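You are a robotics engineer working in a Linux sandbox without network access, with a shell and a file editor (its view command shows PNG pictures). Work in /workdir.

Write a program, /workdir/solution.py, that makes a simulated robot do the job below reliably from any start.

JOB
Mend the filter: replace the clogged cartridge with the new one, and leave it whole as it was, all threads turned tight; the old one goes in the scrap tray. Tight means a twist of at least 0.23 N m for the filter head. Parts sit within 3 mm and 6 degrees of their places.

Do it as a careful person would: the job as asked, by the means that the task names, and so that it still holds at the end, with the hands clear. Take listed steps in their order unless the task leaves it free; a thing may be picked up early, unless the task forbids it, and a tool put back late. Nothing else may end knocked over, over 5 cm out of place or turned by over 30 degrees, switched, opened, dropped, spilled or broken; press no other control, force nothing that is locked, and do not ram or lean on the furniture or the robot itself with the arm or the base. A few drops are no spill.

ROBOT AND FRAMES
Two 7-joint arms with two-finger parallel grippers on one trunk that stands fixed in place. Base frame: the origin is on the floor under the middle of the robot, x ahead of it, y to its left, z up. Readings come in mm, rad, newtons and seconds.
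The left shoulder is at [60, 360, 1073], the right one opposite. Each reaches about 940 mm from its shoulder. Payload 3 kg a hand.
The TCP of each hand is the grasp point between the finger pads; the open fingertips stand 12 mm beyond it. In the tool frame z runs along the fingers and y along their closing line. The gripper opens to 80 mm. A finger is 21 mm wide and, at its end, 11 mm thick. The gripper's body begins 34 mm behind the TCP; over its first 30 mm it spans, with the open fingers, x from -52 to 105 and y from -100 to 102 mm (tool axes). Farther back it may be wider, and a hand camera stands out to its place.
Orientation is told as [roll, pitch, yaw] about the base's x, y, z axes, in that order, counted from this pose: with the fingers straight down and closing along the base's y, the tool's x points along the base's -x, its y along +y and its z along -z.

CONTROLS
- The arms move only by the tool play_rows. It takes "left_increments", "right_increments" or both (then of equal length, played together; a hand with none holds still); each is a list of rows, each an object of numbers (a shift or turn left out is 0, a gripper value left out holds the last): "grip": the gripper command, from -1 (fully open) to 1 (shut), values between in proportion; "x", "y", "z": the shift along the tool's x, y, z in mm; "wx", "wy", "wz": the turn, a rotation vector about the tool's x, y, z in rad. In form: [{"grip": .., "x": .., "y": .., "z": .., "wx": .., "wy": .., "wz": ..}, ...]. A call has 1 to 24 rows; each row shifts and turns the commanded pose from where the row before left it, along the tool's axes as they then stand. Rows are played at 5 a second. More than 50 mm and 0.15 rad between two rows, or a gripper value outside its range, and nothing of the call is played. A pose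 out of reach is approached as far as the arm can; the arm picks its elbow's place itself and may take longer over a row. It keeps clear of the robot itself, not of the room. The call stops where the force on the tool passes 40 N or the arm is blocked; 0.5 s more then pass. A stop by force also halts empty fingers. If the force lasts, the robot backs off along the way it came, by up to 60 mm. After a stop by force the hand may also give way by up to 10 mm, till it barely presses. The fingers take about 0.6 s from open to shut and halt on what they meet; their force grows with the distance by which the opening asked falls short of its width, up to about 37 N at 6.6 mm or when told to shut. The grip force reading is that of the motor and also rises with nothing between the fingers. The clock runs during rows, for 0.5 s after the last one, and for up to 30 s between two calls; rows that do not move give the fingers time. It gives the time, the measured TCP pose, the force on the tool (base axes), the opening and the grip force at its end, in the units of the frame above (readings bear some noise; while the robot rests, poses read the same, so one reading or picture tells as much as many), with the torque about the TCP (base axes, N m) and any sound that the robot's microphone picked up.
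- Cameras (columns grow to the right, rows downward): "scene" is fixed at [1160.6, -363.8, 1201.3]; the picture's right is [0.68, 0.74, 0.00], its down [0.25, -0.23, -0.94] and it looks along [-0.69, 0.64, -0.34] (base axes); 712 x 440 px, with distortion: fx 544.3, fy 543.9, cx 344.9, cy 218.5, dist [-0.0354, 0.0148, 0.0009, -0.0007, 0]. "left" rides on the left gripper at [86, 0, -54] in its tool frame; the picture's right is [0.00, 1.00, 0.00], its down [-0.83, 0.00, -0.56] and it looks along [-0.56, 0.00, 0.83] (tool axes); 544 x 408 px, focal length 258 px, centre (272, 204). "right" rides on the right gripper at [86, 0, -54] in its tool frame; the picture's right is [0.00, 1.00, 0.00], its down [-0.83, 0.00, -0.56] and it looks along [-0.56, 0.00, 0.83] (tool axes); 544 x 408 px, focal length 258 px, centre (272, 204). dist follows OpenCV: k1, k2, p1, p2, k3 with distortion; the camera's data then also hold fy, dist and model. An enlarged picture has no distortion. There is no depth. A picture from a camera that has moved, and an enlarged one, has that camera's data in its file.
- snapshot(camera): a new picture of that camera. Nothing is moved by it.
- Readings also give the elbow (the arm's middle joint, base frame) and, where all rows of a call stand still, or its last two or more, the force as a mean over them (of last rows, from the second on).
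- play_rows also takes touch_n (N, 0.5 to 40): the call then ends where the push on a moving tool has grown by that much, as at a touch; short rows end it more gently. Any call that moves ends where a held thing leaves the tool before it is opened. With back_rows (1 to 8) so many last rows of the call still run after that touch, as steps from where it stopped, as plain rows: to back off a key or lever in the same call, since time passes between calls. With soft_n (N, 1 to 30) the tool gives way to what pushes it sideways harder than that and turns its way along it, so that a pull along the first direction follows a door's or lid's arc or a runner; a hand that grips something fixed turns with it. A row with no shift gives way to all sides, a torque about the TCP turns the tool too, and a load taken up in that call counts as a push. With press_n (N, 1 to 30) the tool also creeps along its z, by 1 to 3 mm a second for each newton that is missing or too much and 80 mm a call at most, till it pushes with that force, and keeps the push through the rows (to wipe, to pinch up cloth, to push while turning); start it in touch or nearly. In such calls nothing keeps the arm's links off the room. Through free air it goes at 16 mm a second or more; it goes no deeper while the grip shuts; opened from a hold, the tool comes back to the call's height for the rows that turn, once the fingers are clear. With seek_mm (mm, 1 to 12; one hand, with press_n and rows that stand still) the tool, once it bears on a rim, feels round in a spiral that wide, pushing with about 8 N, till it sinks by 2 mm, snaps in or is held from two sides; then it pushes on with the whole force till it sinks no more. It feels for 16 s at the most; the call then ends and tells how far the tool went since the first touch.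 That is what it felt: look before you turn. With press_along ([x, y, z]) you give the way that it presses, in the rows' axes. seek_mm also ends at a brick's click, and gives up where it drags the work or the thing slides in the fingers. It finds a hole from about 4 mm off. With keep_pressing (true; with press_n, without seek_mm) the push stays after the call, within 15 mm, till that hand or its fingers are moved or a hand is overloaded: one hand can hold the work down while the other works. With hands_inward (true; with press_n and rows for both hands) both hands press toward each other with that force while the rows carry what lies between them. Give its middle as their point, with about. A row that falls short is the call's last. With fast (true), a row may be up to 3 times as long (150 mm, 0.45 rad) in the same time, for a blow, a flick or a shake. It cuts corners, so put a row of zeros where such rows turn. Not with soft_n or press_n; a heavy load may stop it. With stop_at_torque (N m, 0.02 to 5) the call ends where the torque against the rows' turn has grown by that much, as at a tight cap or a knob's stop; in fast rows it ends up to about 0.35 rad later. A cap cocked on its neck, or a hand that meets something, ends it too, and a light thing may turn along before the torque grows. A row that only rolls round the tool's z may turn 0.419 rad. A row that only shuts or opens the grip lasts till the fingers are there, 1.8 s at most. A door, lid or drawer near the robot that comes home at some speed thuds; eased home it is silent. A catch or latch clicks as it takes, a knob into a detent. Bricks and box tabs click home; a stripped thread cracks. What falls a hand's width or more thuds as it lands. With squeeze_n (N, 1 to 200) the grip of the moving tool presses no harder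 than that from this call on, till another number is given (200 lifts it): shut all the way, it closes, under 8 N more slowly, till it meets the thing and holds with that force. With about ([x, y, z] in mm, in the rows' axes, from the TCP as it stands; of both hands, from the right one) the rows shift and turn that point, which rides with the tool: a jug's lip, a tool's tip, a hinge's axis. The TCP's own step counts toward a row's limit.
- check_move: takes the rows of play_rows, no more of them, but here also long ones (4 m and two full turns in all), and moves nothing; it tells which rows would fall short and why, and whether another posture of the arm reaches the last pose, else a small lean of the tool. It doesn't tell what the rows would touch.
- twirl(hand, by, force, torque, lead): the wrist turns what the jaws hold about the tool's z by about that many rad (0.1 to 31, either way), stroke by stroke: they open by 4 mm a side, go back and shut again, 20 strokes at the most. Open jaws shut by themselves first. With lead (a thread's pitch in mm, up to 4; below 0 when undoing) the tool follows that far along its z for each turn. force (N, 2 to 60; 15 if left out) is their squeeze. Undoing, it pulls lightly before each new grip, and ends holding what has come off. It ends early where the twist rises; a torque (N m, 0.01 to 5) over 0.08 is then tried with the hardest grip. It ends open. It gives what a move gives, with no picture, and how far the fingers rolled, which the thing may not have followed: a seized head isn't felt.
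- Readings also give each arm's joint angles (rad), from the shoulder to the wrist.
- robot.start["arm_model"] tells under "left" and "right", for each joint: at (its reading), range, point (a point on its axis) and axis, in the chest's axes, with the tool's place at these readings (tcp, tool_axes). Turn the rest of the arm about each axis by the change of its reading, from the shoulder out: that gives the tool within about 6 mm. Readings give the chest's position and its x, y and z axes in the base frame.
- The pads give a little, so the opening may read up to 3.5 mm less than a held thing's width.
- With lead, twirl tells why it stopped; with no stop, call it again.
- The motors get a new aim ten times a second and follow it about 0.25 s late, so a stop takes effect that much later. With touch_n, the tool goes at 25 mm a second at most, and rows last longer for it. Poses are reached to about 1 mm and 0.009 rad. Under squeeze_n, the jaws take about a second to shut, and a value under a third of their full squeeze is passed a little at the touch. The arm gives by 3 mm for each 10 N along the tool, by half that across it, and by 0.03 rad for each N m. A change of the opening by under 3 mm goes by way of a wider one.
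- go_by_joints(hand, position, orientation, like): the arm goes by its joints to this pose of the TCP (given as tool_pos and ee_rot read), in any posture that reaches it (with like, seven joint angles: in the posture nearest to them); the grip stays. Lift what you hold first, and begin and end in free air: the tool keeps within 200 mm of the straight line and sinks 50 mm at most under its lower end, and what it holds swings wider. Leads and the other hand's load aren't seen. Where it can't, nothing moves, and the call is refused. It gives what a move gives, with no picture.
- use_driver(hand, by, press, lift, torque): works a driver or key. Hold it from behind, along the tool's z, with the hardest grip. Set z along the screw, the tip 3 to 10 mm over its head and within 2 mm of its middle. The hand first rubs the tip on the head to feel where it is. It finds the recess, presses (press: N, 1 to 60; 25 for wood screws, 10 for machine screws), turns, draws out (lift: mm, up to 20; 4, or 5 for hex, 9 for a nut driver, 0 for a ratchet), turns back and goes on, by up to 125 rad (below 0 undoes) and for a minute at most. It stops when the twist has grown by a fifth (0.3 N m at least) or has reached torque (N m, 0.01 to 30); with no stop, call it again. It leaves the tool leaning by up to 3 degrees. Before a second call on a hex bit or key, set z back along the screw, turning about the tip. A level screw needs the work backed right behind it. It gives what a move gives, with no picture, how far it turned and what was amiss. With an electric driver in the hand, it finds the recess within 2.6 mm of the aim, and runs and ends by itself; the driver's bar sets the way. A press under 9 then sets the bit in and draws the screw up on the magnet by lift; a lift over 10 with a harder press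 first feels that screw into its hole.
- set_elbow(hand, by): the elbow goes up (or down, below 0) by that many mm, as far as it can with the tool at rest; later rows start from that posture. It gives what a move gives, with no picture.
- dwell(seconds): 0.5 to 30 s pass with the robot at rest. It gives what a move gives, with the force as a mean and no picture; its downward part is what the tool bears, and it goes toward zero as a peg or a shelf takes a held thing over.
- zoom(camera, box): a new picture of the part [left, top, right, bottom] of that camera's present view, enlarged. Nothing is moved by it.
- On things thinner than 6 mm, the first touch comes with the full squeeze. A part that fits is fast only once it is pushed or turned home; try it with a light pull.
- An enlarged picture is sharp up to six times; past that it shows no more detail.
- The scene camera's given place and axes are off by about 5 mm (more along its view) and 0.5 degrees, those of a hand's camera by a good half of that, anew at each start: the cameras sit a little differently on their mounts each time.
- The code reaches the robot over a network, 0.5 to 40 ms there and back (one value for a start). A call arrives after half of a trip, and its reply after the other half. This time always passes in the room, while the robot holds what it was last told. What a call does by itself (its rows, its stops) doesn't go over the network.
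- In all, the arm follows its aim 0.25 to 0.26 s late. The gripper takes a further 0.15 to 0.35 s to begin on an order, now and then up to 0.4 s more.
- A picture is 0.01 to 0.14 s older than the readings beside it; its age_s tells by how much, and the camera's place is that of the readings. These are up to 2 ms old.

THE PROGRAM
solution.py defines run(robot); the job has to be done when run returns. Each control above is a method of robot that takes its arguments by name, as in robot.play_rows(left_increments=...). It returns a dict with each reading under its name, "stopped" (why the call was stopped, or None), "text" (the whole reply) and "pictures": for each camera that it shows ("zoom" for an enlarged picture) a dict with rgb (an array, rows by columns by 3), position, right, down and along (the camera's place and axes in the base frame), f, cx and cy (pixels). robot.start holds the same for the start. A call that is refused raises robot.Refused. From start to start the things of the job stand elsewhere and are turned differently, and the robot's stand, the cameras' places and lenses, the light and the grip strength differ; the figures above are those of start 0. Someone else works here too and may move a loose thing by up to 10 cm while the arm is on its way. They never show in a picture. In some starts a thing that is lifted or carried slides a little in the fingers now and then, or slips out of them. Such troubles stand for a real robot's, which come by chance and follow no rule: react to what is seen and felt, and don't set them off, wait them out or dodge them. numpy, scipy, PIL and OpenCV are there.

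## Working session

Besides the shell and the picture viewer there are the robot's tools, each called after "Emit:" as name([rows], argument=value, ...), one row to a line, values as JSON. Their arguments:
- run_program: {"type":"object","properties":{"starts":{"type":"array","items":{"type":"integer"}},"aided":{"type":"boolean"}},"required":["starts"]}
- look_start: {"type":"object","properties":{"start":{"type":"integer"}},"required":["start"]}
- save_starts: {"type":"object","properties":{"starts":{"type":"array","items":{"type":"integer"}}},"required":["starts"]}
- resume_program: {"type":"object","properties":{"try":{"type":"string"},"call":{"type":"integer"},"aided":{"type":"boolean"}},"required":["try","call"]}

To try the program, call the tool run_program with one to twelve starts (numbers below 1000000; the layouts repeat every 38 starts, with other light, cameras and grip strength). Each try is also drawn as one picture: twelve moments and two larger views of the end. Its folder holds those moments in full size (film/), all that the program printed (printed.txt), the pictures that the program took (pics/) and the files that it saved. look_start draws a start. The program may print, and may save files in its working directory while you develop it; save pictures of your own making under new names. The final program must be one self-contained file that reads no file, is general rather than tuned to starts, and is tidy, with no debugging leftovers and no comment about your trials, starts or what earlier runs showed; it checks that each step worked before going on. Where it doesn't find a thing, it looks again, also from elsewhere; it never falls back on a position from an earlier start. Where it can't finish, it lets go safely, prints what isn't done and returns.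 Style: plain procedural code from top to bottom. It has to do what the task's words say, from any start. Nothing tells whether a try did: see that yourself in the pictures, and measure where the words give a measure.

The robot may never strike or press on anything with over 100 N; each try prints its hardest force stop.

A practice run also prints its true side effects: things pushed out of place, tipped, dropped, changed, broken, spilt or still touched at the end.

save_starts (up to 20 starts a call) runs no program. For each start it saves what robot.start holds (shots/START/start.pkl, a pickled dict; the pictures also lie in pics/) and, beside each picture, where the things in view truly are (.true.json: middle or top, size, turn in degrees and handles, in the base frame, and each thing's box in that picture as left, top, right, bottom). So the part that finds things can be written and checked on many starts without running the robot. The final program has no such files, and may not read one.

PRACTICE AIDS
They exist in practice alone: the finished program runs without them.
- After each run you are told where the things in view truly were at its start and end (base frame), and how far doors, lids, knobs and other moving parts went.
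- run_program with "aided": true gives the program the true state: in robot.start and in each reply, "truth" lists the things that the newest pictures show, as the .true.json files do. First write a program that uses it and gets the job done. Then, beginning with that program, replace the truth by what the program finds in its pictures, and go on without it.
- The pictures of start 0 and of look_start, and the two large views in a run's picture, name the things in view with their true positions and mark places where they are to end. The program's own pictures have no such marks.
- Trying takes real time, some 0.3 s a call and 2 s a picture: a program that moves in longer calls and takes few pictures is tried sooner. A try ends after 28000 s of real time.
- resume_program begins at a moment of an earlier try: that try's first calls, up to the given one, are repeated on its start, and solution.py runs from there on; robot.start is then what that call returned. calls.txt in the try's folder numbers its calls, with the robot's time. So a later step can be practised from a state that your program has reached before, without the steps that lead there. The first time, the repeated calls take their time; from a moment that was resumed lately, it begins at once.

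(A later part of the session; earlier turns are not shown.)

```bash
cd /workdir && cat src/motion.py src/plan.py
```

```text
# ---------------------------------------------------------------- moving

SIDE = {"left": 1, "right": -1}
OTHER = {"left": "right", "right": "left"}
REACH, FULL_REACH = 706, 713
WRIST_RANGE = 2.5
TRAVEL_HEIGHT = 195
PARKED = {hand: np.array([400, 360 * side, 0]) for hand, side in SIDE.items()}
STILL = [{}] * 2

# Postures, as joint angles of either arm: at rest, holding from the front and turning from above.
ELBOW_UP = [0, -0.7, 0, 2.55, 0, 1.3, 0]
ELBOW_IN = [1.5, 0.2, -0.45, 2.72, -2.03, 1.23, -3.31]
ELBOW_OUT = [-0.15, 0.5, 0.85, 1.9, -0.45, 1.05, -0.5]


def pose(st, hand):
    angles = Rotation.from_euler("xyz", st["now"][hand + "_ee_rot"])
    return np.array(st["now"][hand + "_tool_pos"], float), angles.as_matrix() @ FINGERS_DOWN


def shoulder(st, hand):
    start = st["robot"].start
    return np.add(start["arm_model"][hand]["point"][0], start["chest position"])


def easy_yaw(st, hand, p):
    """The yaw at p that leaves the last joint in the middle of its range."""
    return azimuth(p - shoulder(st, hand)) - 0.78 * SIDE[hand]


def wrist_turn(st, hand, p, R):
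    return wrap(heading(R) - easy_yaw(st, hand, p))


def wrist(st):
    return wrist_turn(st, st["out"], *pose(st, st["out"]))


def stretch(st, hand, p, R):
    """How far the arm must reach from its shoulder to its wrist."""
    line = p - 207 * R[:, 2] - shoulder(st, hand)
    along = line @ R[:, 2]
    return np.hypot(along, np.linalg.norm(line - along * R[:, 2]) - 88)


def path(st, hand, start, corners, R, step, angle=0.14):
    """Poses from start by the corners, turning to R the way that the wrist allows."""
    corners = np.array([start[0], *corners])
    lengths = np.cumsum(np.r_[0, np.linalg.norm(np.diff(corners, axis=0), axis=1) + 1e-6])
    swing = (wrap(easy_yaw(st, hand, corners[-1]) - easy_yaw(st, hand, corners[0]))
             + wrist_turn(st, hand, corners[-1], R) - wrist_turn(st, hand, *start))
    rest = Rotation.from_matrix(start[1].T @ upright(-swing) @ R).as_rotvec()
    count = int(max(lengths[-1] / step, (abs(swing) + np.linalg.norm(rest)) / angle)) + 1
    return [(np.array([np.interp(share * lengths[-1], lengths, axis) for axis in corners.T]),
             upright(share * swing) @ start[1] @ turn(share * rest)) for share in np.linspace(0, 1, count + 1)]


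def rows_along(poses):
    steps = [(*R.T @ (q - p), *Rotation.from_matrix(R.T @ Q).as_rotvec()) for (p, R), (q, Q) in zip(poses, poses[1:])]
    return [dict(zip(("x", "y", "z", "wx", "wy", "wz"), map(float, step))) for step in steps]


def in_hand(st):
    """The poses of the parts that are held."""
    p, R = pose(st, st["out"])
    return {name: (p + R @ q, R @ Q) for name, (q, Q) in st["held"].items()}


def play(st, hand, rows, **options):
    """Play the rows, up to the first that is out of reach. True if a touch or twist asked for ended them."""
    for first in range(0, len(rows), 24):
        st["now"] = st["robot"].play_rows(**{hand + "_increments": rows[first:first + 24]}, **options)
        if st["held"]:
            st["things"].update(in_hand(st))
            if st["now"][st["out"] + "_opening"] < st["width"] - 8 or "left the tool" in (st["now"]["stopped"] or ""):
                st["held"] = {}
                raise Slip("a part slipped out of the fingers")
        if st["now"]["stopped"] and not options:
            raise Trouble(st["now"]["stopped"])
        if st["now"]["stopped"] or "out of reach" in st["now"]["text"]:
            return bool(st["now"]["stopped"])
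    return False


def move(st, hand, p, R, step=40, **options):
    return play(st, hand, rows_along(path(st, hand, pose(st, hand), [p], R, step)) + STILL, **options)


def settle(st, hand, p, R, step=15):
    """Move until the tool is right at the pose."""
    for _ in range(4):
        move(st, hand, p, R, step)
        if np.linalg.norm(pose(st, hand)[0] - p) < 0.7:
            return
    if np.linalg.norm(pose(st, hand)[0] - p) > 3:
        raise Trouble("the hand doesn't get where it should be")


def rise(st, hand, by, step=15):
    p, R = pose(st, hand)
    move(st, hand, p + by * UP, R, step)


def jaws(st, hand, opening):
    play(st, hand, [{"grip": float(np.clip(1 - opening / 40, -1, 1))}])


def fly(st, hand, p, R):
    """Take the empty hand to this pose, high over everything."""
    here, axes = pose(st, hand)
    high = st["counter"] + TRAVEL_HEIGHT
    if here[2] < high - 15:
        move(st, hand, at(here, high), axes)
    move(st, hand, at(p, max(high, p[2])), R)
    if p[2] < high - 1 and move(st, hand, p, R, 5, touch_n=8):
        raise Trouble("the hand met something on its way down")


def swing_to(st, hand, p, R, posture):
    """Take the empty hand to this pose by the joints, in the posture nearest to the one given."""
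    angles = Rotation.from_matrix(R @ FINGERS_DOWN).as_euler("xyz").tolist()
    st["now"] = st["robot"].go_by_joints(hand=hand, position=list(map(float, p)), orientation=angles, like=posture)


def park(st):
    """Bring both hands clear of the counter."""
    if st["out"]:
        fly(st, st["out"], at(PARKED[st["out"]], st["counter"] + 340), attitude(0))
        st["out"] = None
    if st["holder"]:
        swing_to(st, st["holder"], at(PARKED[st["holder"]], st["counter"] + 340), attitude(0), ELBOW_UP)
        st["holder"] = None


def use(st, hand):
    """Leave the counter to this hand alone."""
    if st["holder"] or st["out"] != hand:
        park(st)
    st["out"] = hand


# ---------------------------------------------------------------- planning

def hand_balls(opening):
    """The fingers with their sweep, the gripper, its camera and the wrist as points in the tool's frame."""
    half = opening / 2
    tips = block((-10.5, 10.5), (half - 11, half + 11), (-7, 12), 11)
    boxes = [((-10.5, 10.5), (half, half + 26), (-34, -12)),
             ((-30, 30), (0, 104), (-36, -36)), ((-33, 33), (0, 104), (-85, -50)), ((-52, -30), (0, 16), (-80, -46)),
             ((30, 80), (0, 0), (-95, -66)), ((-52, 52), (0, 95), (-130, -102)), ((-55, 55), (0, 50), (-260, -160))]
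    camera = [93, 0, -64] + block((-13, 13), (0, 23), (-13, 13), 14) @ turn([0, 0.6, 0])
    points = np.vstack([tips, camera] + [block(*box, 26) for box in boxes])
    return np.pad(np.vstack([points, points[points[:, 1] > 0] * [1, -1, 1]]), ((0, 0), (0, 1)))


HAND = {opening: hand_balls(opening) for opening in (40, 56, 62, 80)}
PALM = HAND[80][HAND[80][:, 2] < -34]
HOLD = attitude(0, np.pi / 2 - 0.14)
BEHIND = np.array([66.0, 0, 0])
EVERY_YAW = np.arange(16) * np.pi / 8
LEANS = (0, 0.25, 0.5, 0.65, 0.79, 0.94, -0.25, -0.5, -0.79, -0.94)


def placed(balls, p, R):
    balls = np.asarray(balls, float)
    return np.c_[p + balls[:, :3] @ R.T, balls[:, 3]]


def obstacles(st, skip):
    """The counter, as one huge ball, and all parts but these."""
    counter = [[st["edge"] + 1e6, 0, st["counter"] - 1e6, 1e6]]
    parts = [placed(BALLS[name], *st["things"][name]) for name in st["things"] if name not in skip]
    return np.vstack([counter] + parts)


def gaps(moving, fixed):
    """How far each moving ball is beside each fixed one, and how far above it."""
    radii = moving[:, 3:] + fixed[:, 3]
    return cdist(moving[:, :2], fixed[:, :2]) - radii, moving[:, 2:3] - fixed[:, 2] - radii


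def room(moving, fixed):
    return np.maximum(*gaps(moving, fixed)).min()


def clearance(places, fixed):
    return (cdist(places[:, :2], fixed[:, :2]) - fixed[:, 3]).min(1)


def from_the_ends(st, places):
    return np.minimum(places[..., 1] - st["ends"][0], st["ends"][1] - places[..., 1])


def inland(st, places):
    """How far these places are from where the counter ends, in front or at a side."""
    return np.minimum(places[..., 0] - st["edge"], from_the_ends(st, places))


def standing(st, name):
    return tilt(st["things"][name][1]) < 0.35


def contents(st, name):
    """The cartridges that stand in this part."""
    things = st["things"]
    return [other for other in ("old", "new") if name == "bowl" and name in things and other in things
            and standing(st, other) and apart(things[other][0], things["bowl"][0]) < 12]


def capped(st):
    """Whether the head sits on the bowl, not screwed tight."""
    return "head" in st["things"] and "head" not in st["held"] and st["things"]["head"][0][2] > st["counter"] + 110


def binned(st):
    if "old" not in st["things"]:
        return False
    (p, R), cartridge = st["things"]["tray"], placed(CARTRIDGE, *st["things"]["old"])
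    return (abs((cartridge[:, :3] - p) @ R) < [52, 32, 80]).all()


def strain(st, hand, p, R, opening, fixed):
    """What speaks against this pose of the tool, or one like it that went wrong; infinite where it can't be taken."""
    lean = np.pi - tilt(R)
    if lean > 1.5 or abs(R[2, 1]) > 0.3:
        return np.inf
    wrist, outward = wrist_turn(st, hand, p, R), R[:, 2] @ level(azimuth(p - shoulder(st, hand)))
    if abs(wrist) > (WRIST_RANGE if lean < 0.95 else 2) or outward > apart(p, shoulder(st, hand)) / 1000:
        return np.inf
    low_wrist = p - 207 * R[:, 2]
    if lean > 0.95 and inland(st, low_wrist) > 50 and apart(st["bare"], low_wrist).min() > 10:
        return np.inf
    far = max(stretch(st, hand, p + z * UP, R) for z in (0, 70))
    gap = room(placed(HAND[opening], p, R), fixed) if far < FULL_REACH else 0
    gap = min(gap, apart(p - 150 * R[:, 2], PARKED[OTHER[hand]]) - 185)
    if gap < 3:
        return np.inf
    balked = sum(max(0, np.trace(axes.T @ R) - 2.4) for place, axes in st["balked"] if apart(place, p) < 30)
    return (130 * balked + 3 * max(0, 16 - gap) + 25 * lean + 10 * (1 - outward) + 0.3 * max(0, far - 675)
            + 10 * max(0, far - REACH) + 2 * abs(wrist - 0.78 * SIDE[hand]) + 15 * max(0, abs(wrist) - 2))


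def clears_palm(name, q, Q):
    """Whether the gripper's body stays off the part, with the tool at this pose in the part's frame."""
    palm, balls = placed(PALM, q, Q), np.array(BALLS[name])
    return (np.maximum(cdist(palm[:, :2], balls[:, :2]), abs(palm[:, 2:3] - balls[:, 2])) > balls[:, 3] + 2).all()


def ways_to_take(name, R):
    """The ways to take a part with these axes.

    Each is a cost, the tool's place from the part's middle, its axes, the opening to come with and the width held.
    """
    if tilt(R) > 0.35:
        places, opening, width = FALLEN[name]
        holds = [(3 * k, z * R[:, 2] + 4 * UP, opening, width) for k, z in enumerate(places)]
        if name == "head" and abs(R[2, 0]) < 0.12:
            holds.append((0, 4 * R[:, 2] + 5 * UP, 80, 68))
        if name == "head" and abs(R[2, 0]) > 0.9:
            holds.append((0, 9 * R[:, 2], 40, 24))
        ways = [(cost, q, attitude(yaw, lean), opening, width) for cost, q, opening, width in holds
                for yaw in azimuth(R[:, 2]) + np.array([0, np.pi]) for lean in LEANS]
        return [way for way in ways if clears_palm(name, R.T @ way[1], R.T @ way[2])]
    if name in ("filter", "head"):
        yaws = azimuth(R[:, 0]) + np.arange(4) * np.pi / 2
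        holds = [(0, 2.3, yaw, 40, 24) for yaw in yaws[::2]] + [(25, 2, yaw, 80, 68) for yaw in yaws[1::2]]
    else:
        holds = [(0, 36, yaw, 80, 53) if name == "bowl" else (0, 39, yaw, 62, 41.5) for yaw in EVERY_YAW]
    return [(cost, z * UP, attitude(yaw, lean), opening, width)
            for cost, z, yaw, opening, width in holds for lean in (LEANS[:1] if name == "bowl" else LEANS)]


def best_goal(st, hand, tool, part, opening, goals, fixed):
    """The cheapest goal for a part that the tool holds so: its cost and the tool's pose there."""
    best = np.inf, None, None
    for cost, p, R in goals:
        if cost < best[0]:
            spin = R @ part[1].T
            q, Q = p + spin @ (tool[0] - part[0]), spin @ tool[1]
            cost += strain(st, hand, q, Q, opening, fixed)
            cost += 0.02 * apart(q, tool[0]) + 3 * abs(3 - np.trace(spin)) ** 0.5
            best = min(best, (cost, q, Q), key=lambda option: option[0])
    return best


def reachable(st, hand, poses):
    """Ask the arm whether it can come down to each of these poses in turn."""
    course, high = [pose(st, hand)], st["counter"] + 150
    for p, R in poses:
        course += path(st, hand, course[-1], [at(p, max(high, p[2]))], R, 1000, 1.0)[1:] + [(p, R)]
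    return "every row is in reach" in st["robot"].check_move(**{hand + "_increments": rows_along(course)})["text"]


def choose_way(st, name, goals, base):
    """The hand and the way to take the part that suit both where it is and one of the goals; or None."""
    p, R = st["things"][name]
    load = [name, *contents(st, name)]
    ends = [R, R @ turn([np.pi, 0, 0])] if name in ("old", "new") and not standing(st, name) else [R]
    here = obstacles(st, load + (["bowl"] if name in contents(st, "bowl") else []))
    there = obstacles(st, load + base)
    options = []
    for hand, R in product(st["calibrated"] if standing(st, name) else SIDE, ends):
        for cost, q, Q, opening, width in ways_to_take(name, R):
            tool = p + q, Q
            cost += strain(st, hand, *tool, opening, here) + 5 * (hand != st["out"])
            if cost < np.inf:
                more, *end = best_goal(st, hand, tool, (p, R), opening, goals, there)
                options.append((cost + more, hand, R, (q, Q, opening, width), [tool, end]))
    for cost, hand, R, way, poses in sorted(options, key=lambda option: option[0])[:8]:
        if cost < np.inf:
            use(st, hand)
            if reachable(st, hand, poses):
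                st["things"][name] = p, R
                return way
    return None


def route(st, p, R):
    """Poses that carry the held part low over the counter, round or over the rest, to above this pose.

    Near the edge, a part that is high up moves straight in or out, so that it could only fall inward.
    """
    hand, start = st["out"], pose(st, st["out"])
    moving = np.vstack([HAND[st["opening"]]] + [placed(BALLS[name], *st["held"][name]) for name in st["held"]])
    fixed = obstacles(st, st["held"])
    margin = 25 if set(st["held"]) <= {"old", "new"} else 15
    detours = st["bare"][(inland(st, st["bare"]) > 45) & (st["bare"][:, 0] < st["edge"] + 260)][::17]
    detours = detours[apart(detours, start[0]) + apart(detours, p) < apart(start[0], p) + 220]
    ways = [[]] + [[detour] for detour in detours]
    courses = [[([*way, p], R)] for way in ways]
    inward = list(product(ways, (BEHIND, BEHIND + [-15, 45 * SIDE[hand], 0])))
    if "bowl" in st["things"] and apart(st["things"]["bowl"][0], start[0]) < 20:
        courses += [[([start[0] + step], start[1]), ([*way, p], R)] for way, step in inward]
    elif "bowl" in st["things"] and apart(st["things"]["bowl"][0], p) < 20:
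        courses += [[([*way, p + step], R), ([p], R)] for way, step in inward]
    options = []
    for course in courses:
        poses = [(at(start[0], p[2]), start[1])]
        for corners, Q in course:
            poses += path(st, hand, poses[-1], [at(corner, p[2]) for corner in corners], Q, 14)[1:]
        places = np.array([q for q, _ in poses])
        unknown = cdist(places[:, :2], st["bare"][:, :2]).min(1) > 25
        lifts, lowest = [], []
        for (q, Q), doubt in zip(poses, unknown):
            beside, above = gaps(placed(moving, q, Q), fixed)
            lowest.append(15 - above[:, 0].min())
            above[:, 0] += margin - 17 - 50 * doubt
            lifts.append((margin - above[beside < 14]).max())
        lifts = maximum_filter1d(lifts, 3)
        poses = [(q + lift * UP, Q) for (q, Q), lift in zip(poses, lifts)]
        along_edge = abs(np.gradient(places[:, 1])) / 7 * (places[:, 0] < st["edge"] + 110)
        cost = np.sum(10 + (lifts - lowest) * (1 + along_edge) + np.maximum(0, 60 - inland(st, places)))
        far = np.array([stretch(st, hand, *tool) for tool in poses])
        cost += np.sum(5 * np.maximum(0, far - REACH) + 300 * np.maximum(0, far - FULL_REACH))
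        options.append((cost + 0.5 * apart(places[1:], places[:-1]).sum(), poses))
    return min(options, key=lambda option: option[0])[1]


def turners(st, p):
    """The hands that can turn the head at p while the other holds the bowl, each with a cost."""
    if not 39 < p[0] - st["edge"] < 55:
        return []
    fixed = obstacles(st, ["filter", "head", "bowl", *contents(st, "bowl")])[1:]
    gap = min(room(placed(HAND[80], at(p, st["counter"] + 44), HOLD), fixed),
              room(placed(BALLS["filter"], at(p, st["counter"] + STANDS["filter"]), upright(0)), fixed))
    far = {hand: stretch(st, hand, at(p, st["counter"] + 180), attitude(0)) for hand in SIDE}
    behind = room(placed(HEAD, at(p + BEHIND, st["counter"] + STANDS["head"]), upright(0)), fixed)
    cost = 3 * max(0, 30 - gap) + 0.5 * max(0, 20 - behind) + 2 * max(0, max(far.values()) - 680)
    cost += 0.4 * max(0, 300 - from_the_ends(st, p))
    return sorted((cost + 0.15 * abs(p[1] - 40 * SIDE[hand]), hand)
                  for hand in SIDE if gap > 4 and far[hand] < REACH + 4 and -205 < p[1] * SIDE[hand] < 105)


# Goals for a part are lists of a cost, a place and axes.

def at_the_edge(st, name):
    places = [np.array([st["edge"] + 47, y, st["counter"] + STANDS[name]]) for y in range(-190, 191, 10)]
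    places = [(turners(st, p)[0][0] + 0.1 * apart(p, st["things"][name][0]), p) for p in places
              if turners(st, p) and apart(st["bare"], p).min() < 10]
    yaw = azimuth(st["things"][name][1][:, 0])
    return [(cost, p, upright(yaw + more)) for cost, p in sorted(places, key=lambda place: place[0])[:8]
            for more in EVERY_YAW[::2]]


def open_places(st, name):
    """A few bare places near the part, clear of the other things and of their ways, each with a cost."""
    things, load = st["things"], [name, *contents(st, name)]
    spots = st["bare"][(inland(st, st["bare"]) > 55) & (st["bare"][:, 0] < st["edge"] + 240)]
    fixed = obstacles(st, load)[1:]
    gap = clearance(spots, fixed)
    cost = 0.15 * apart(spots, things[name][0]) + np.maximum(0, (60 if standing(st, name) else 130) - gap)
    cost += 0.3 * np.maximum(0, 90 - inland(st, spots)) + 0.2 * np.maximum(0, 220 - from_the_ends(st, spots))
    hands = [st["out"]] if st["held"] else SIDE
    far = np.min([[stretch(st, hand, spot + 90 * UP, attitude(0)) for spot in spots] for hand in hands], 0)
    cost += 0.5 * np.maximum(0, far - 670) + 2 * np.maximum(0, far - REACH)
    for other in things:
        if other not in load:
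            cost += np.maximum(0, (105 if standing(st, other) else 200) - apart(spots, things[other][0]))
    if name == "head":
        behind = things["bowl"][0] + BEHIND
        ways = np.vstack([np.linspace(behind, things[end][0], 30) for end in ("tray", "new", "bowl")])
        cost += 0.6 * np.maximum(0, 66 - cdist(spots[:, :2], ways[:, :2]).min(1))
        cost += 4 * np.maximum(0, 128 - apart(spots, things["tray"][0]))
        cost += 0.5 * sum(np.maximum(0, 32 - clearance(between, fixed)) for between in np.linspace(behind, spots, 8))
    cost[gap < 40] = np.inf
    places = []
    while cost.min() < np.inf and len(places) < (8 if standing(st, name) else 32):
        places.append((cost.min(), spots[cost.argmin()]))
        cost[apart(spots, places[-1][1]) < 55] = np.inf
    return places


def out_of_the_way(st, name):
    """Standing on an open place. A fallen head may be let go a little tilted, to settle by itself."""
    R = st["things"]["bowl" if name == "head" else name][1]
    rests = [(4 * abs(wrap(yaw)) * (name == "head"), STANDS[name], upright(azimuth(R[:, 0]) + yaw))
             for yaw in EVERY_YAW]
    if name == "head" and not standing(st, name):
        rests += [(80 * left, 62, upright(yaw) @ righted(st["things"][name][1], left))
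                  for left in (0.3, 0.45) for yaw in EVERY_YAW]
    return [(cost + more, spot + height * UP, axes)
            for cost, spot in open_places(st, name) for more, height, axes in rests]


def laid_ready(st, name):
    """Lying on an open place with its foot away from the robot, so that a hand can stand it up from there."""
    R = st["things"][name][1]
    axes = upright(-azimuth(-R[:, 2])) @ (R if name == "head" else righted(R, np.pi / 2))
    height = max(radius - z for *_, z, radius in placed(BALLS[name], 0, axes))
    return [(cost, spot + height * UP, upright(azimuth(spot - shoulder(st, nearest_hand(st, spot, SIDE))) + yaw) @ axes)
            for cost, spot in open_places(st, name) for yaw in (0, -0.4, 0.4, -0.8, 0.8)]


def in_the_tray(st, name):
    (p, R), floor = st["things"]["tray"], st["counter"] + TRAY_FLOOR
    if standing(st, name):
        return [(abs(x) / 3, at(p + x * R[:, 0], floor + STANDS[name]), upright(yaw))
                for x in (0, -30, 30) for yaw in EVERY_YAW]
    axes = righted(st["things"][name][1], np.pi / 2)
    return [(0, at(p, floor + 21), upright(azimuth(R[:, 0]) - azimuth(axes[:, 2]) + flip) @ axes @ turn([end, 0, 0]))
            for flip, end in product((0, np.pi), repeat=2)]


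def in_the_bowl(st, name):
    p = at(st["things"]["bowl"][0], st["counter"] + BOWL_FLOOR + STANDS[name])
    return [(0, p, upright(yaw)) for yaw in EVERY_YAW]


def on_the_bowl(st, name):
    p, R = st["things"]["bowl"]
    return [(0, at(p, st["counter"] + STANDS["filter"] + THREAD_DEPTH), upright(azimuth(R[:, 0]) - THREAD_SHORTFALL))]


def back_home(st, name):
    """Where the filter stood, or the nearest place to that with room for it."""
    p, R = st["home"]
    fixed = obstacles(st, [name])[1:]
    places = [p] + sorted(st["bare"][inland(st, st["bare"]) > 40], key=lambda place: apart(place, p))
    return [(0, next(at(q, p[2]) for q in places if room(placed(BALLS[name], at(q, p[2]), R), fixed) > 2), R)]
```

```bash
cd /workdir && cat src/work.py; cat src/dev.py
```

```text
# ---------------------------------------------------------------- taking and putting

def note_hold(st, parts):
    """Remember how these parts sit in the hand."""
    p, R = pose(st, st["out"])
    st["held"] = {name: (R.T @ (q - p), R.T @ Q) for name, (q, Q) in parts.items()}
    st["things"].update(parts)


def seize(st, name, p, R, opening, width):
    """Come down on the part with the tool at this pose, and shut the fingers on it."""
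    hand = st["out"]
    if pose(st, hand)[0][2] > p[2] + 40:
        jaws(st, hand, opening)
        move(st, hand, p + 40 * UP, R, 15)
        if move(st, hand, p + 10 * UP, R, 5, touch_n=6):
            raise Trouble(f"the hand met something over the {TITLES[name]}")
    settle(st, hand, p + 10 * UP, R)
    # Astride the pipe, the fingertips find the top of the head.
    astride = opening == 40 and standing(st, name)
    touched = move(st, hand, p - 9 * astride * UP, R, 2, touch_n=4)
    if touched != astride and abs(pose(st, hand)[0][2] - p[2]) > 3:
        raise Trouble(f"the {TITLES[name]} isn't felt where it was seen")
    jaws(st, hand, 0)
    if abs(st["now"][hand + "_opening"] - width) > 4:
        raise Trouble(f"the fingers missed the {TITLES[name]}")
    (here, axes), (q, Q) = pose(st, hand), st["things"][name]
    shift = axes[:, 1] * ((here - q) @ axes[:, 1]) + astride * (here[2] - p[2]) * UP
    if name in ("filter", "head") or not standing(st, name):
        Q = upright(wrap(heading(axes) - azimuth(Q[:, 0 if standing(st, name) else 2]), np.pi / 2)) @ Q
    parts = {other: (st["things"][other][0] + shift, st["things"][other][1]) for other in contents(st, name)}
    st.update(opening=opening, width=width)
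    note_hold(st, {name: (q + shift, Q), **parts})


def release(st, by):
    st["held"] = {}
    jaws(st, st["out"], st["opening"])
    p, R = pose(st, st["out"])
    back = UP - R[:, 2]
    move(st, st["out"], p + by * back / back[2], R, 15)


def hover(st, name, q, Q):
    """Look at the part from above the place where it is to be taken. True if it hadn't moved."""
    p, R = st["things"][name]
    fly(st, st["out"], at(p + q - 30 * Q[:, 2], max(st["counter"] + 130, (p + q)[2] + 68)), Q)
    view = close_look(st, name)
    before = obstacles(st, [name])
    notice_moves(st, [view, picture(st, "scene")], [other for other in in_sight(st) if other != name])
    return (apart(st["things"][name][0], p) < 10 and abs(st["things"][name][0][2] - p[2]) < 12
            and np.trace(R.T @ st["things"][name][1]) > 2.9 and np.array_equal(before, obstacles(st, [name])))


def seen_in_hand(st, view, name):
    """The held part's pose in the tool's frame as this view shows it, and whether it shows it well."""
    (p, R), (q, Q) = pose(st, st["out"]), st["things"][name]
    look = "pipe" if name in ("filter", "head") else name
    # A cartridge may have slid right down to the fingertips.
    fits = {drop: fit(st, [view], look, q - drop * UP, Q, [3, 3, 4, 0.1, 0.1, 0.05])
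            for drop in ((0, 15) if name in ("old", "new") else (0,))}
    q, Q, share = fits[max(fits, key=lambda drop: fits[drop][2] - drop / 100)]
    return R.T @ (q - p), R.T @ Q, share > 0.45


def follow_slide(st, name, before, after):
    """Allow for how far the part has slid in the fingers between two looks. True if it has."""
    q, Q = st["held"][name]
    spin = after[1] @ before[1].T
    slid = after[0] + spin @ (q - before[0]), spin @ Q
    by = np.linalg.norm(placed(BALLS[name], *slid) - placed(BALLS[name], q, Q), axis=1).max()
    if after[2] and np.linalg.norm(after[0] - q) > 14:
        slid = after[:2]
    elif not (before[2] and after[2] and by > 2.5):
        return False
    st["held"][name] = slid
    st["things"].update(in_hand(st))
    return True


def carry(st, p, R):
    hand = st["out"]
    poses = [pose(st, hand)]
    for number, (q, Q) in enumerate(route(st, p, R)):
        poses += path(st, hand, poses[-1], [q], Q, 15 if number else 10)[1:]
        if number == 0:
            poses += poses[-1:]
    play(st, hand, rows_along(poses) + STILL)


def put(st, name, where, base):
    """Carry the held part to one of the goals that where gives, and set it down there by touch."""
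    hand, goals = st["out"], where(st, name)
    before = seen_in_hand(st, picture(st, hand), name)
    for arrived in range(5):
        cost, p, R = best_goal(st, hand, pose(st, hand), st["things"][name], st["opening"], goals,
                               obstacles(st, [*st["held"], *base]))
        if cost == np.inf:
            raise Trouble(f"the {TITLES[name]} can't be put down from this hold")
        if arrived and apart(p, pose(st, hand)[0]) < 12 and np.trace(R.T @ pose(st, hand)[1]) > 2.95:
            break
        carry(st, p, R)
        view = picture(st, hand)
        after = seen_in_hand(st, view, name)
        if follow_slide(st, name, before, after):
            before = after
        if base:
            follow_base(st, view, base[0])
            goals = where(st, name)
    else:
        raise Trouble(f"the place for the {TITLES[name]} keeps changing")
    height = pose(st, hand)[0][2]
    nudges = [np.zeros(3)] + [3 * level(k * np.pi / 3) for k in range(6) if "bowl" in base]
    for nudge in nudges:
        settle(st, hand, at(p + nudge, height), R)
        if not move(st, hand, p + nudge - 10 * UP, R, 3, touch_n=4):
            raise Trouble(f"nothing bears the {TITLES[name]}")
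        if pose(st, hand)[0][2] < p[2] + (24 if name in ("old", "new") else 13):
            break
        height = pose(st, hand)[0][2] + 6
        rise(st, hand, 6)
    else:
        raise Trouble(f"something is in the way of the {TITLES[name]}")
    release(st, 65)
    jaws(st, hand, 80)
    view = picture(st, hand)
    if not locate(st, [view], name):
        raise Trouble(f"the {TITLES[name]} isn't where it was put")
    if name in ("old", "new") and "bowl" in base:
        follow_base(st, view, "bowl")


def follow_base(st, view, base):
    """Look again at the bowl or the tray; what stands in the bowl goes with it."""
    inside, before = set(contents(st, base)) - set(st["held"]), st["things"][base][0]
    if not locate(st, [view], base) and not sighting(st, [picture(st, "scene")], base, 0):
        raise Trouble(f"the {TITLES[base]} isn't where it was")
    if apart(st["things"][base][0], before) > 8:
        for name in inside:
            st["things"][name] = at(st["things"][base][0], st["things"][name][0][2]), st["things"][name][1]


def plan_shift(st, name, where, base, cleared):
    """The part to move next, the way to take it, where to put it and what lies under it there.

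    That is this part to its goal if it can be done, else to a halt, else a neighbour out of its way.
    """
    things = st["things"]
    moves = [(name, where, list(base))] if standing(st, name) or where is in_the_tray else []
    moves += [(name, out_of_the_way, [])] * (where is not out_of_the_way or not moves)
    moves += [(name, laid_ready, [])] * (not standing(st, name))
    distance = {other: apart(things[other][0], things[name][0]) for other in in_sight(st)
                if other not in ["tray", *cleared, *contents(st, "bowl")] and standing(st, other)}
    moves += [(other, out_of_the_way, []) for other in sorted(distance, key=distance.get) if 15 < distance[other] < 180]
    for part, goal, under in moves:
        way = choose_way(st, part, goal(st, part), under)
        if way:
            return part, way, goal, under
    raise Trouble(f"there is no way to take the {TITLES[name]}")


def shift(st, name, where, base=()):
    """Take a part and put it at one of the goals that where gives, or do what brings that nearer."""
    cleared = []
    for _ in range(6):
        part, (q, Q, opening, width), goal, under = plan_shift(st, name, where, base, cleared)
        planned = st["things"][part][1]
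        if hover(st, part, q, Q):
            p, R = st["things"][part]
            if part == "filter" and not st["home"]:
                st["home"] = p, R
            spin = upright(Rotation.from_matrix(R @ planned.T).as_rotvec()[2])
            seize(st, part, p + spin @ q, spin @ Q, opening, width)
            st["missed"] = []
            put(st, part, goal, under)
            if part == name:
                return
            cleared.append(part)
    raise Trouble(f"the {TITLES[name]} keeps moving")


# ---------------------------------------------------------------- the thread

def take_pipe(st, name, middle, yaw):
    """Take the head by its pipe, right over the bowl's middle, with the tool at this yaw."""
    seize(st, name, at(middle, st["things"][name][0][2] + 2.3), attitude(yaw), 40, 24)


def clamp(st, name):
    """One hand holds the bowl from the front, the other the head's pipe from above."""
    things, counter = st["things"], st["counter"]
    p, R = things[name]
    turner = turners(st, p)[0][1]
    holder = OTHER[turner]
    park(st)
    swing_to(st, holder, [410, 80 * SIDE[holder], counter + 120], HOLD, ELBOW_IN)
    st.update(holder=holder, out=turner)
    over = at(p - 60 * level(azimuth(p - shoulder(st, turner))), counter + 290)
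    swing_to(st, turner, over, attitude(easy_yaw(st, turner, p)), ELBOW_OUT)
    move(st, holder, at(p - [100, 0, 0], counter + 70), HOLD)
    yaw = easy_yaw(st, turner, p) + wrap(azimuth(R[:, 0]) - easy_yaw(st, turner, p), np.pi)
    if not hover(st, name, np.zeros(3), attitude(yaw)):
        raise Trouble("something was moved")
    p = things[name][0]
    grasp = np.array([min(p[0] - 3, st["edge"] + 48), p[1], counter + 44])
    settle(st, holder, grasp - [57, 0, 0], HOLD, 30)
    if move(st, holder, grasp, HOLD, 5, touch_n=8):
        raise Trouble("the holding hand met something")
    settle(st, holder, grasp, HOLD)
    jaws(st, holder, 0)
    if abs(st["now"][holder + "_opening"] - 55) > 3:
        raise Trouble("the holding hand missed the bowl")
    close_look(st, name)
    p, R = things[name]
    middle = np.array([p[0], pose(st, holder)[0][1], counter + STANDS["bowl"]])
    take_pipe(st, name, middle, yaw + wrap(azimuth(R[:, 0]) - yaw, np.pi))
    if name == "filter":
        p, R = things.pop("filter")
        things.update(head=(p, R), bowl=(p, R), old=(at(middle, counter + BOWL_FLOOR + STANDS["old"]), R))
        st.update(home=st["home"] or (p, R), held={"head": st["held"]["filter"]})
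    things["bowl"] = middle, things["bowl"][1]


def unclamp(st):
    """The holding hand opens and draws back from the counter."""
    holder = st["holder"]
    jaws(st, holder, 80)
    p, R = pose(st, holder)
    if p[0] > st["edge"] - 30:
        move(st, holder, at([st["edge"] - 30, p[1]], p[2]), R, 15)
        move(st, holder, at([st["edge"] - 55, p[1]], st["counter"] + 74), R)
    move(st, holder, np.array([410, 80 * SIDE[holder], st["counter"] + 120]), HOLD)


def regrip(st):
    """Take the pipe anew, half a turn of the wrist toward the middle of its range."""
    release(st, 32)
    twist(st, -np.pi * np.sign(wrist(st)), 0.4)
    yaw, pipe = heading(pose(st, st["out"])[1]), azimuth(st["things"]["head"][1][:, 0])
    take_pipe(st, "head", st["things"]["bowl"][0], yaw + wrap(pipe - yaw, np.pi))


def twist(st, angle, step, pitch=0, **options):
    """Roll the tool, the undoing way for an angle above 0."""
    count = int(abs(angle) / step) + 1
    row = {"wz": float(-angle / count), "z": float(-angle / count * pitch / 2 / np.pi)}
    return play(st, st["out"], [row] * count + STILL, **options)


def torque(st):
    """The twist between the two hands."""
    return (st["now"][st["out"] + "_moment"][2] - st["now"][st["holder"] + "_moment"][2]) / 2


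def head_turned(st):
    """How far the head stands turned against the bowl from how it was."""
    return wrap(azimuth(st["things"]["head"][1][:, 0]) - azimuth(st["things"]["bowl"][1][:, 0]))


def thread_left(st):
    """How far the head is over its tight place."""
    return st["things"]["head"][0][2] - st["counter"] - STANDS["filter"]


def comes_off(st):
    """Whether the head follows a light pull. If it stays and its pipe slides in the fingers, take it anew."""
    hand, head = st["out"], st["things"]["head"]
    p, R = pose(st, hand)
    if not move(st, hand, p + 15 * UP, R, 1.5, touch_n=7):
        return True
    if pose(st, hand)[0][2] < p[2] + 6:
        move(st, hand, p, R, 3)
    else:
        release(st, 25)
        st["things"]["head"] = head
        take_pipe(st, "head", st["things"]["bowl"][0], heading(R))
    return False


def undo_thread(st):
    """Turn the head back, stroke by stroke, until it comes off."""
    for _ in range(13):
        if thread_left(st) > THREAD_DEPTH - 2 and comes_off(st):
            return
        if wrist(st) > 0.7:
            regrip(st)
        twist(st, np.pi / 2 - wrist(st), 0.14, THREAD_PITCH)
    raise Trouble("the head doesn't come off")


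def set_head_straight(st):
    """Turn the lifted head to stand on the bowl as it did, and lower it."""
    twist(st, wrap(wrist(st) - THREAD_SHORTFALL - head_turned(st)) - wrist(st), 0.14)
    p, R = pose(st, st["out"])
    move(st, st["out"], p - 25 * UP, R, 2, touch_n=4)


def nip_up(st):
    """Turn on in small steps for as long as the thread resists. True once it is tight.

    A tight head is turned a little further if that brings it to stand as it did.
    """
    torques = [0]
    while len(torques) < 5 or max(torques[-4:]) > 0.07 and len(torques) < 30:
        twist(st, -0.025, 0.02)
        torques.append(torque(st))
        if np.mean(torques[-2:]) > (TIGHTEST if head_turned(st) > 0 else TIGHT):
            return True
    return False


def tighten_thread(st):
    """Seat the head and turn it down until it is tight. True if it went all the way."""
    play(st, st["out"], STILL, press_n=6, seek_mm=5)
    for _ in range(22):
        if wrist(st) < -1.3:
            regrip(st)
        stopped = twist(st, max(-1.6, -1.6 - wrist(st)), 0.075, press_n=4, stop_at_torque=0.17)
        if (stopped or torque(st) > 0.1) and nip_up(st):
            return thread_left(st) < 3.5
    raise Trouble("the head doesn't get tight")


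def unscrew(st, name):
    clamp(st, name)
    undo_thread(st)
    unclamp(st)
    put(st, "head", out_of_the_way, [])


def screw_on(st):
    clamp(st, "head")
    for attempt in range(3):
        if attempt or abs(head_turned(st) + THREAD_SHORTFALL) > 0.11:
            undo_thread(st)
            set_head_straight(st)
        if tighten_thread(st) and (abs(head_turned(st)) < 0.09 or attempt):
            break
    else:
        raise Trouble("the head binds before it is down")
    release(st, 65)
    jaws(st, st["out"], 80)
    things = st["things"]
    things["filter"] = at(things.pop("bowl")[0], st["counter"] + STANDS["filter"]), things.pop("head")[1]
    del things["new"]
    unclamp(st)


# ---------------------------------------------------------------- the job

def at_home(st):
    (p, R), (_, q, Q) = st["things"]["filter"], back_home(st, "filter")[0]
    return apart(p, q) < 2 + st["homings"] and np.trace(R.T @ Q) > 1 + 2 * np.cos(0.05 + 0.02 * st["homings"])


def advance(st):
    """Do the next step of the job. False when none is left."""
    things = st["things"]
    whole, mended = "filter" in things, "new" not in things
    fallen = [name for name in things if name != "old" and not standing(st, name)]
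    if fallen:
        shift(st, fallen[0], out_of_the_way)
    elif whole and not mended:
        if not turners(st, things["filter"][0]):
            shift(st, "filter", at_the_edge)
        elif len(st["calibrated"]) < 2:
            calibrate(st, OTHER[st["calibrated"][0]])
        else:
            unscrew(st, "filter")
    elif capped(st):
        if not turners(st, things["head"][0]):
            shift(st, "head", out_of_the_way)
        elif "new" in contents(st, "bowl"):
            screw_on(st)
        else:
            unscrew(st, "head")
    elif "old" in things and not binned(st):
        shift(st, "old", in_the_tray, ["tray"])
    elif not whole:
        if not turners(st, things["bowl"][0]):
            shift(st, "bowl", at_the_edge)
        elif "new" not in contents(st, "bowl"):
            shift(st, "new", in_the_bowl, ["bowl"])
        else:
            shift(st, "head", on_the_bowl, ["bowl", "new"])
    elif not at_home(st):
        st["homings"] += 1
        shift(st, "filter", back_home)
    else:
        return False
    return True


def let_go(st):
    """Put down whatever is held, and take the hands off everything."""
    hand = st["out"]
    if st["held"] and not st["holder"]:
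        try:
            put(st, next(iter(st["held"])), out_of_the_way, [])
        except (Trouble, st["robot"].Refused):
            if st["held"]:
                p, R = pose(st, hand)
                move(st, hand, at(p, st["counter"] + 12), R, 3, touch_n=4)
    elif st["held"]:
        p, R = pose(st, hand)
        move(st, hand, at(p, st["counter"] + 12), R, 3, touch_n=4)
    st["held"] = {}
    if hand:
        jaws(st, hand, st["now"][hand + "_opening"] + 18)
        rise(st, hand, max(0, st["counter"] + TRAVEL_HEIGHT - pose(st, hand)[0][2]))
        jaws(st, hand, 80)
    if st["holder"]:
        unclamp(st)


def look_over(st):
    """Find every part anew. If the clogged cartridge is gone, the filter can still be mended."""
    for name in sorted(st["things"], key=lambda name: name != "head"):
        try:
            if name in in_sight(st):
                find(st, name)
        except Lost:
            if name != "old":
                raise
            del st["things"]["old"]


def left_undone(st):
    things = st["things"]
    if st["bare"] is None or "filter" in things and "new" in things:
        return ["the cartridge is not replaced"]
    checks = {"the clogged cartridge is not in the scrap tray": binned(st),
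              "the filter is not screwed shut on the new cartridge": "filter" in things,
              "the filter is not back in its place": "filter" in things and at_home(st)}
    return [text for text, done in checks.items() if not done]


def run(robot):
    st = dict(robot=robot, now=robot.start, mount={camera: np.zeros(6) for camera in ("scene", *SIDE)}, calibrated=[],
              counter=None, edge=None, ends=None, bare=None, views=[], things={}, home=None, homings=0,
              out=None, holder=None, held={}, opening=80, width=0, balked=[], missed=[], followed=[])
    troubles = 0
    for _ in range(60):
        try:
            if troubles:
                let_go(st)
            if st["bare"] is None:
                survey(st)
            elif troubles:
                look_over(st)
            if not advance(st):
                look_over(st)
                if not advance(st):
                    break
            troubles, st["balked"] = 0, []
        except (Trouble, robot.Refused) as trouble:
            print("Trouble:", trouble)
            if st["out"] and not isinstance(trouble, Slip):
                st["balked"].append(pose(st, st["out"]))
            troubles += 1
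            if troubles > 7:
                break
    for text in left_undone(st):
        print("Not done:", text)
    try:
        if troubles:
            let_go(st)
        park(st)
    except (Trouble, robot.Refused) as trouble:
        print("The hands are not parked:", trouble)


# ======== development wrapper (not part of the final program)
import sys, time, pickle, traceback, functools
NAMES = {'filter bowl': 'bowl', 'filter head': 'head', 'clogged cartridge': 'old', 'new cartridge': 'new', 'scrap tray': 'tray'}
DEV = dict(T={}, log=[], depth=0, st=None)
np.set_printoptions(precision=1, suppress=True, linewidth=200)
def dprint(*a):
    st = DEV['st']
    print(f"{st['now']['clock']:6.1f}" if st else '', ' ' * DEV['depth'], *a, file=DEV['f'], flush=True)
def absorb(r):
    DEV['seen'] = set()
    for t in r.get('truth') or []:
        if t['name'] in NAMES:
            k = NAMES[t['name']]; DEV['T'][k] = t; DEV['seen'].add(k)
def err(name, p, R):
    k = 'head' if name == 'filter' else name
    if k not in DEV['T']: return f"{p}"
    t = DEV['T'][k]; c = np.array(t['centre'], float)
    e = p - (22 * R[:, 2] if k == 'head' else 0) - c
    y = f" dyaw {np.degrees(wrap(azimuth(R[:, 0]) - np.radians(t['yaw']), np.pi)):.1f}" if k in ('head', 'tray') else ''
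    flag = ' <<<<' if np.linalg.norm(e) > 4 and k in DEV['seen'] else ''
    return f"{p} err {e}{y} tilt {np.degrees(tilt(R)):.0f}/{t['tilt']}{'' if k in DEV['seen'] else ' (stale)'}{flag}"
def picture(st, camera):
    r = st['robot'].snapshot(camera=camera); absorb(r); pic = r['pictures'][camera]
    DEV['log'].append(dict(camera=camera, pic=dict(pic, rgb=cv2.imencode('.jpg', np.ascontiguousarray(pic['rgb'][:, :, ::-1]), [cv2.IMWRITE_JPEG_QUALITY, 97, cv2.IMWRITE_JPEG_SAMPLING_FACTOR, cv2.IMWRITE_JPEG_SAMPLING_FACTOR_444])[1]), truth=r.get('truth'), things=dict(st['things']), held=dict(st['held']), mount=dict(st['mount']),
                           counter=st['counter'], edge=st['edge'], bare=st['bare'], caller=[f.name for f in traceback.extract_stack() if f.name not in ('inner',)][-4:-1], clock=st['now']['clock']))
    v = prepare(pic, camera); v['n'] = len(DEV['log']) - 1
    return v
def traced(fname, after=None, before=None):
    f = globals()[fname]
    @functools.wraps(f)
    def inner(st, *a, **k):
        DEV['st'] = st; t0 = time.process_time()
        if before: dprint(fname, before(st, *a, **k)); DEV['depth'] += 1
        try: r = f(st, *a, **k)
        except Exception as e:
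            if not getattr(e, 'told', 0): dprint('!!', fname, repr(e)); e.told = 1
            raise
        finally:
            if before: DEV['depth'] -= 1
        if after:
            s = after(st, r, *a, **k); dt = time.process_time() - t0
            if s is not None: dprint(fname, s, f'[{dt:.0f}s]' if dt > 2.5 and not before else '')
        return r
    globals()[fname] = inner
def tool(st, h=None):
    h = h or st['out']; p, R = pose(st, h)
    return f"{h[0]} {p} yaw {heading(R):.2f} lean {np.pi - tilt(R):.2f} w {st['now'][h + '_opening']}"
_fit = fit
def fit(*a, **k):
    r = _fit(*a, **k); DEV.setdefault('shares', []).append(round(float(r[2]), 2)); return r
_sighting = sighting
def sighting(*a, **k):
    DEV['shares'] = []; return _sighting(*a, **k)
traced('locate', lambda st, r, views, name, span=130: f"#{[v.get('n') for v in views]} {name} " + (err(name, *st['things'][name]) if r else 'NOT FOUND') + f" {DEV['shares']}")
_nm = notice_moves
def notice_moves(st, views, names):
    b = dict(st['things']); _nm(st, views, names)
    for n in names:
        if b[n] is not st['things'][n]: dprint('NOTICED', n, b[n][0], '->', err(n, *st['things'][n]))
traced('first_sight', lambda st, r: f"counter {st['counter']} " + ' | '.join(n + ' ' + err(n, *t) for n, t in st['things'].items()))
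traced('calibrate', lambda st, r, hand: f"{hand} counter {st['counter']:.1f} mount {st['mount'][hand][:3]} {np.degrees(st['mount'][hand][3:])} {err('filter', *st['things']['filter'])} {DEV['shares'][-2:]}")
traced('front_edge', lambda st, r, *a: r)
traced('survey', lambda st, r: f"bare {len(st['bare'])} ends {st['ends']} scene {st['mount']['scene'][:3]}", lambda st: '')
traced('shift', None, lambda st, name, where, base=(): f"{name} {where.__name__}")
traced('choose_way', lambda st, r, name, *a: None if r else f"{name} NONE")
traced('reachable', lambda st, r, hand, poses: None if r else f"NO {hand} {[(p, round(heading(R), 2), round(np.pi - tilt(R), 2)) for p, R in poses]}")
traced('seize', lambda st, r, name, p, *a: None if st['holder'] and abs(pose(st, st['out'])[0][2] - p[2]) < 2 else f"{name} {tool(st)} dz {pose(st, st['out'])[0][2] - p[2]:.1f}")
traced('route', lambda st, r, p, R: f"to {p} n {len(r)} z {[int(q[2] - p[2]) for q, _ in r[::3]]}")
_fs = follow_slide
def follow_slide(st, name, before, after):
    r = _fs(st, name, before, after)
    dprint(f"slide #{len(DEV['log']) - 1}", name, err(name, *st['things'][name]), before[2], after[2], after[0] - before[0], np.degrees(Rotation.from_matrix(after[1] @ before[1].T).as_rotvec()), 'SLID' * r)
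    return r
_release = release
def release(st, by):
    if by > 40: dprint('release', tool(st), [f"{n} {st['things'][n][0]}" for n in st['held']])
    _release(st, by)
traced('clamp', lambda st, r, name: tool(st, st['holder']) + f" elbows {np.linalg.norm(np.subtract(st['now']['left_elbow'], st['now']['right_elbow'])):.0f}", lambda st, name: name)
traced('undo_thread', lambda st, r: f"{tool(st)} turned {np.degrees(head_turned(st)):.0f}", lambda st: '')
traced('tighten_thread', lambda st, r: f"{r} elbows {np.linalg.norm(np.subtract(st['now']['left_elbow'], st['now']['right_elbow'])):.0f} torque {torque(st):.2f} z {st['things']['head'][0][2]:.1f} turned {np.degrees(head_turned(st)):.1f}", lambda st: f"turned {np.degrees(head_turned(st)):.1f} z {st['things']['head'][0][2]:.1f}")
traced('twist', lambda st, r, angle, step, pitch=0, **k: None if pitch or (abs(torque(st)) < 0.1 and not r) or abs(angle) < 0.05 else f"{angle:.2f} {r} T {torque(st):.2f} turned {np.degrees(head_turned(st)):.1f} z {st['things']['head'][0][2]:.1f}")
traced('nip_up', lambda st, r: f"{r} T {torque(st):.2f} turned {np.degrees(head_turned(st)):.1f}")
traced('look_over', None, lambda st: '')
traced('let_go', None, lambda st: '')
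_play = play
def play(st, hand, rows, **o):
    try: r = _play(st, hand, rows, **o)
    finally:
        n = st['now']; tot = {k: round(sum(x.get(k, 0) for x in rows), 2) for k in ('x', 'y', 'z', 'wz', 'grip')}
        print(n['clock'], hand, len(rows), {k: v for k, v in tot.items() if v}, o or '', *[f"| {h[0]} {n[h+'_tool_pos']} {n[h+'_ee_rot'][2]} F{n.get(h+'_mean force', n[h+'_force'])} M{n[h+'_moment']} w{n[h+'_opening']} e{np.array(n[h+'_elbow']).round()} q7 {n[h+'_joint angles'][6]}" for h in SIDE if h == hand or st['holder']], (n['stopped'] or '')[:90], file=DEV['v'], flush=True)
    snd = [l for l in st['now']['text'].split('\n') if 'sound' in l or 'heard' in l]
    if snd: dprint('SOUND', snd)
    if r and 'as was asked' not in st['now']['stopped']: dprint('STOP', st['now']['stopped'][:120])
    if 'seek_mm' in o: dprint('seek', tool(st), f"turned {np.degrees(head_turned(st)):.1f}")
    return r
_run = run
_adv = advance
def advance(st):
    if st['now']['clock'] > 1700: raise SystemError('too long')
    try: return _adv(st)
    except Trouble as e:
        if st['out']:
            v = picture(st, 'scene'); picture(st, st['out']); c = np.clip(project(v, pose(st, st['out'])[0][None], np.zeros(6))[0][0], [111, 81], [600, 358])
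            dprint('AT', tool(st), f"#{v['n']}", ' | '.join(f"{k} {t['centre']} y{t['yaw']} t{t['tilt']}" for k, t in DEV['T'].items()))
            try: st['robot'].zoom(camera='scene', box=[int(c[0] - 110), int(c[1] - 80), int(c[0] + 110), int(c[1] + 80)])
            except Exception: pass
        raise
def run(robot):
    DEV['f'] = open('out.txt', 'w'); DEV['v'] = open('verbose.txt', 'w'); absorb(robot.start)
    try: _run(robot)
    except Exception:
        traceback.print_exc(file=DEV['f']); print('CRASH', traceback.format_exc()[-300:])
    finally:
        dprint('END cpu', round(time.process_time()), 'pics', len(DEV['log']), ' | '.join(f"{k} {t['centre']} y{t['yaw']} t{t['tilt']}" for k, t in DEV['T'].items()))
        pickle.dump(DEV['log'], open('log.pkl', 'wb'))
```

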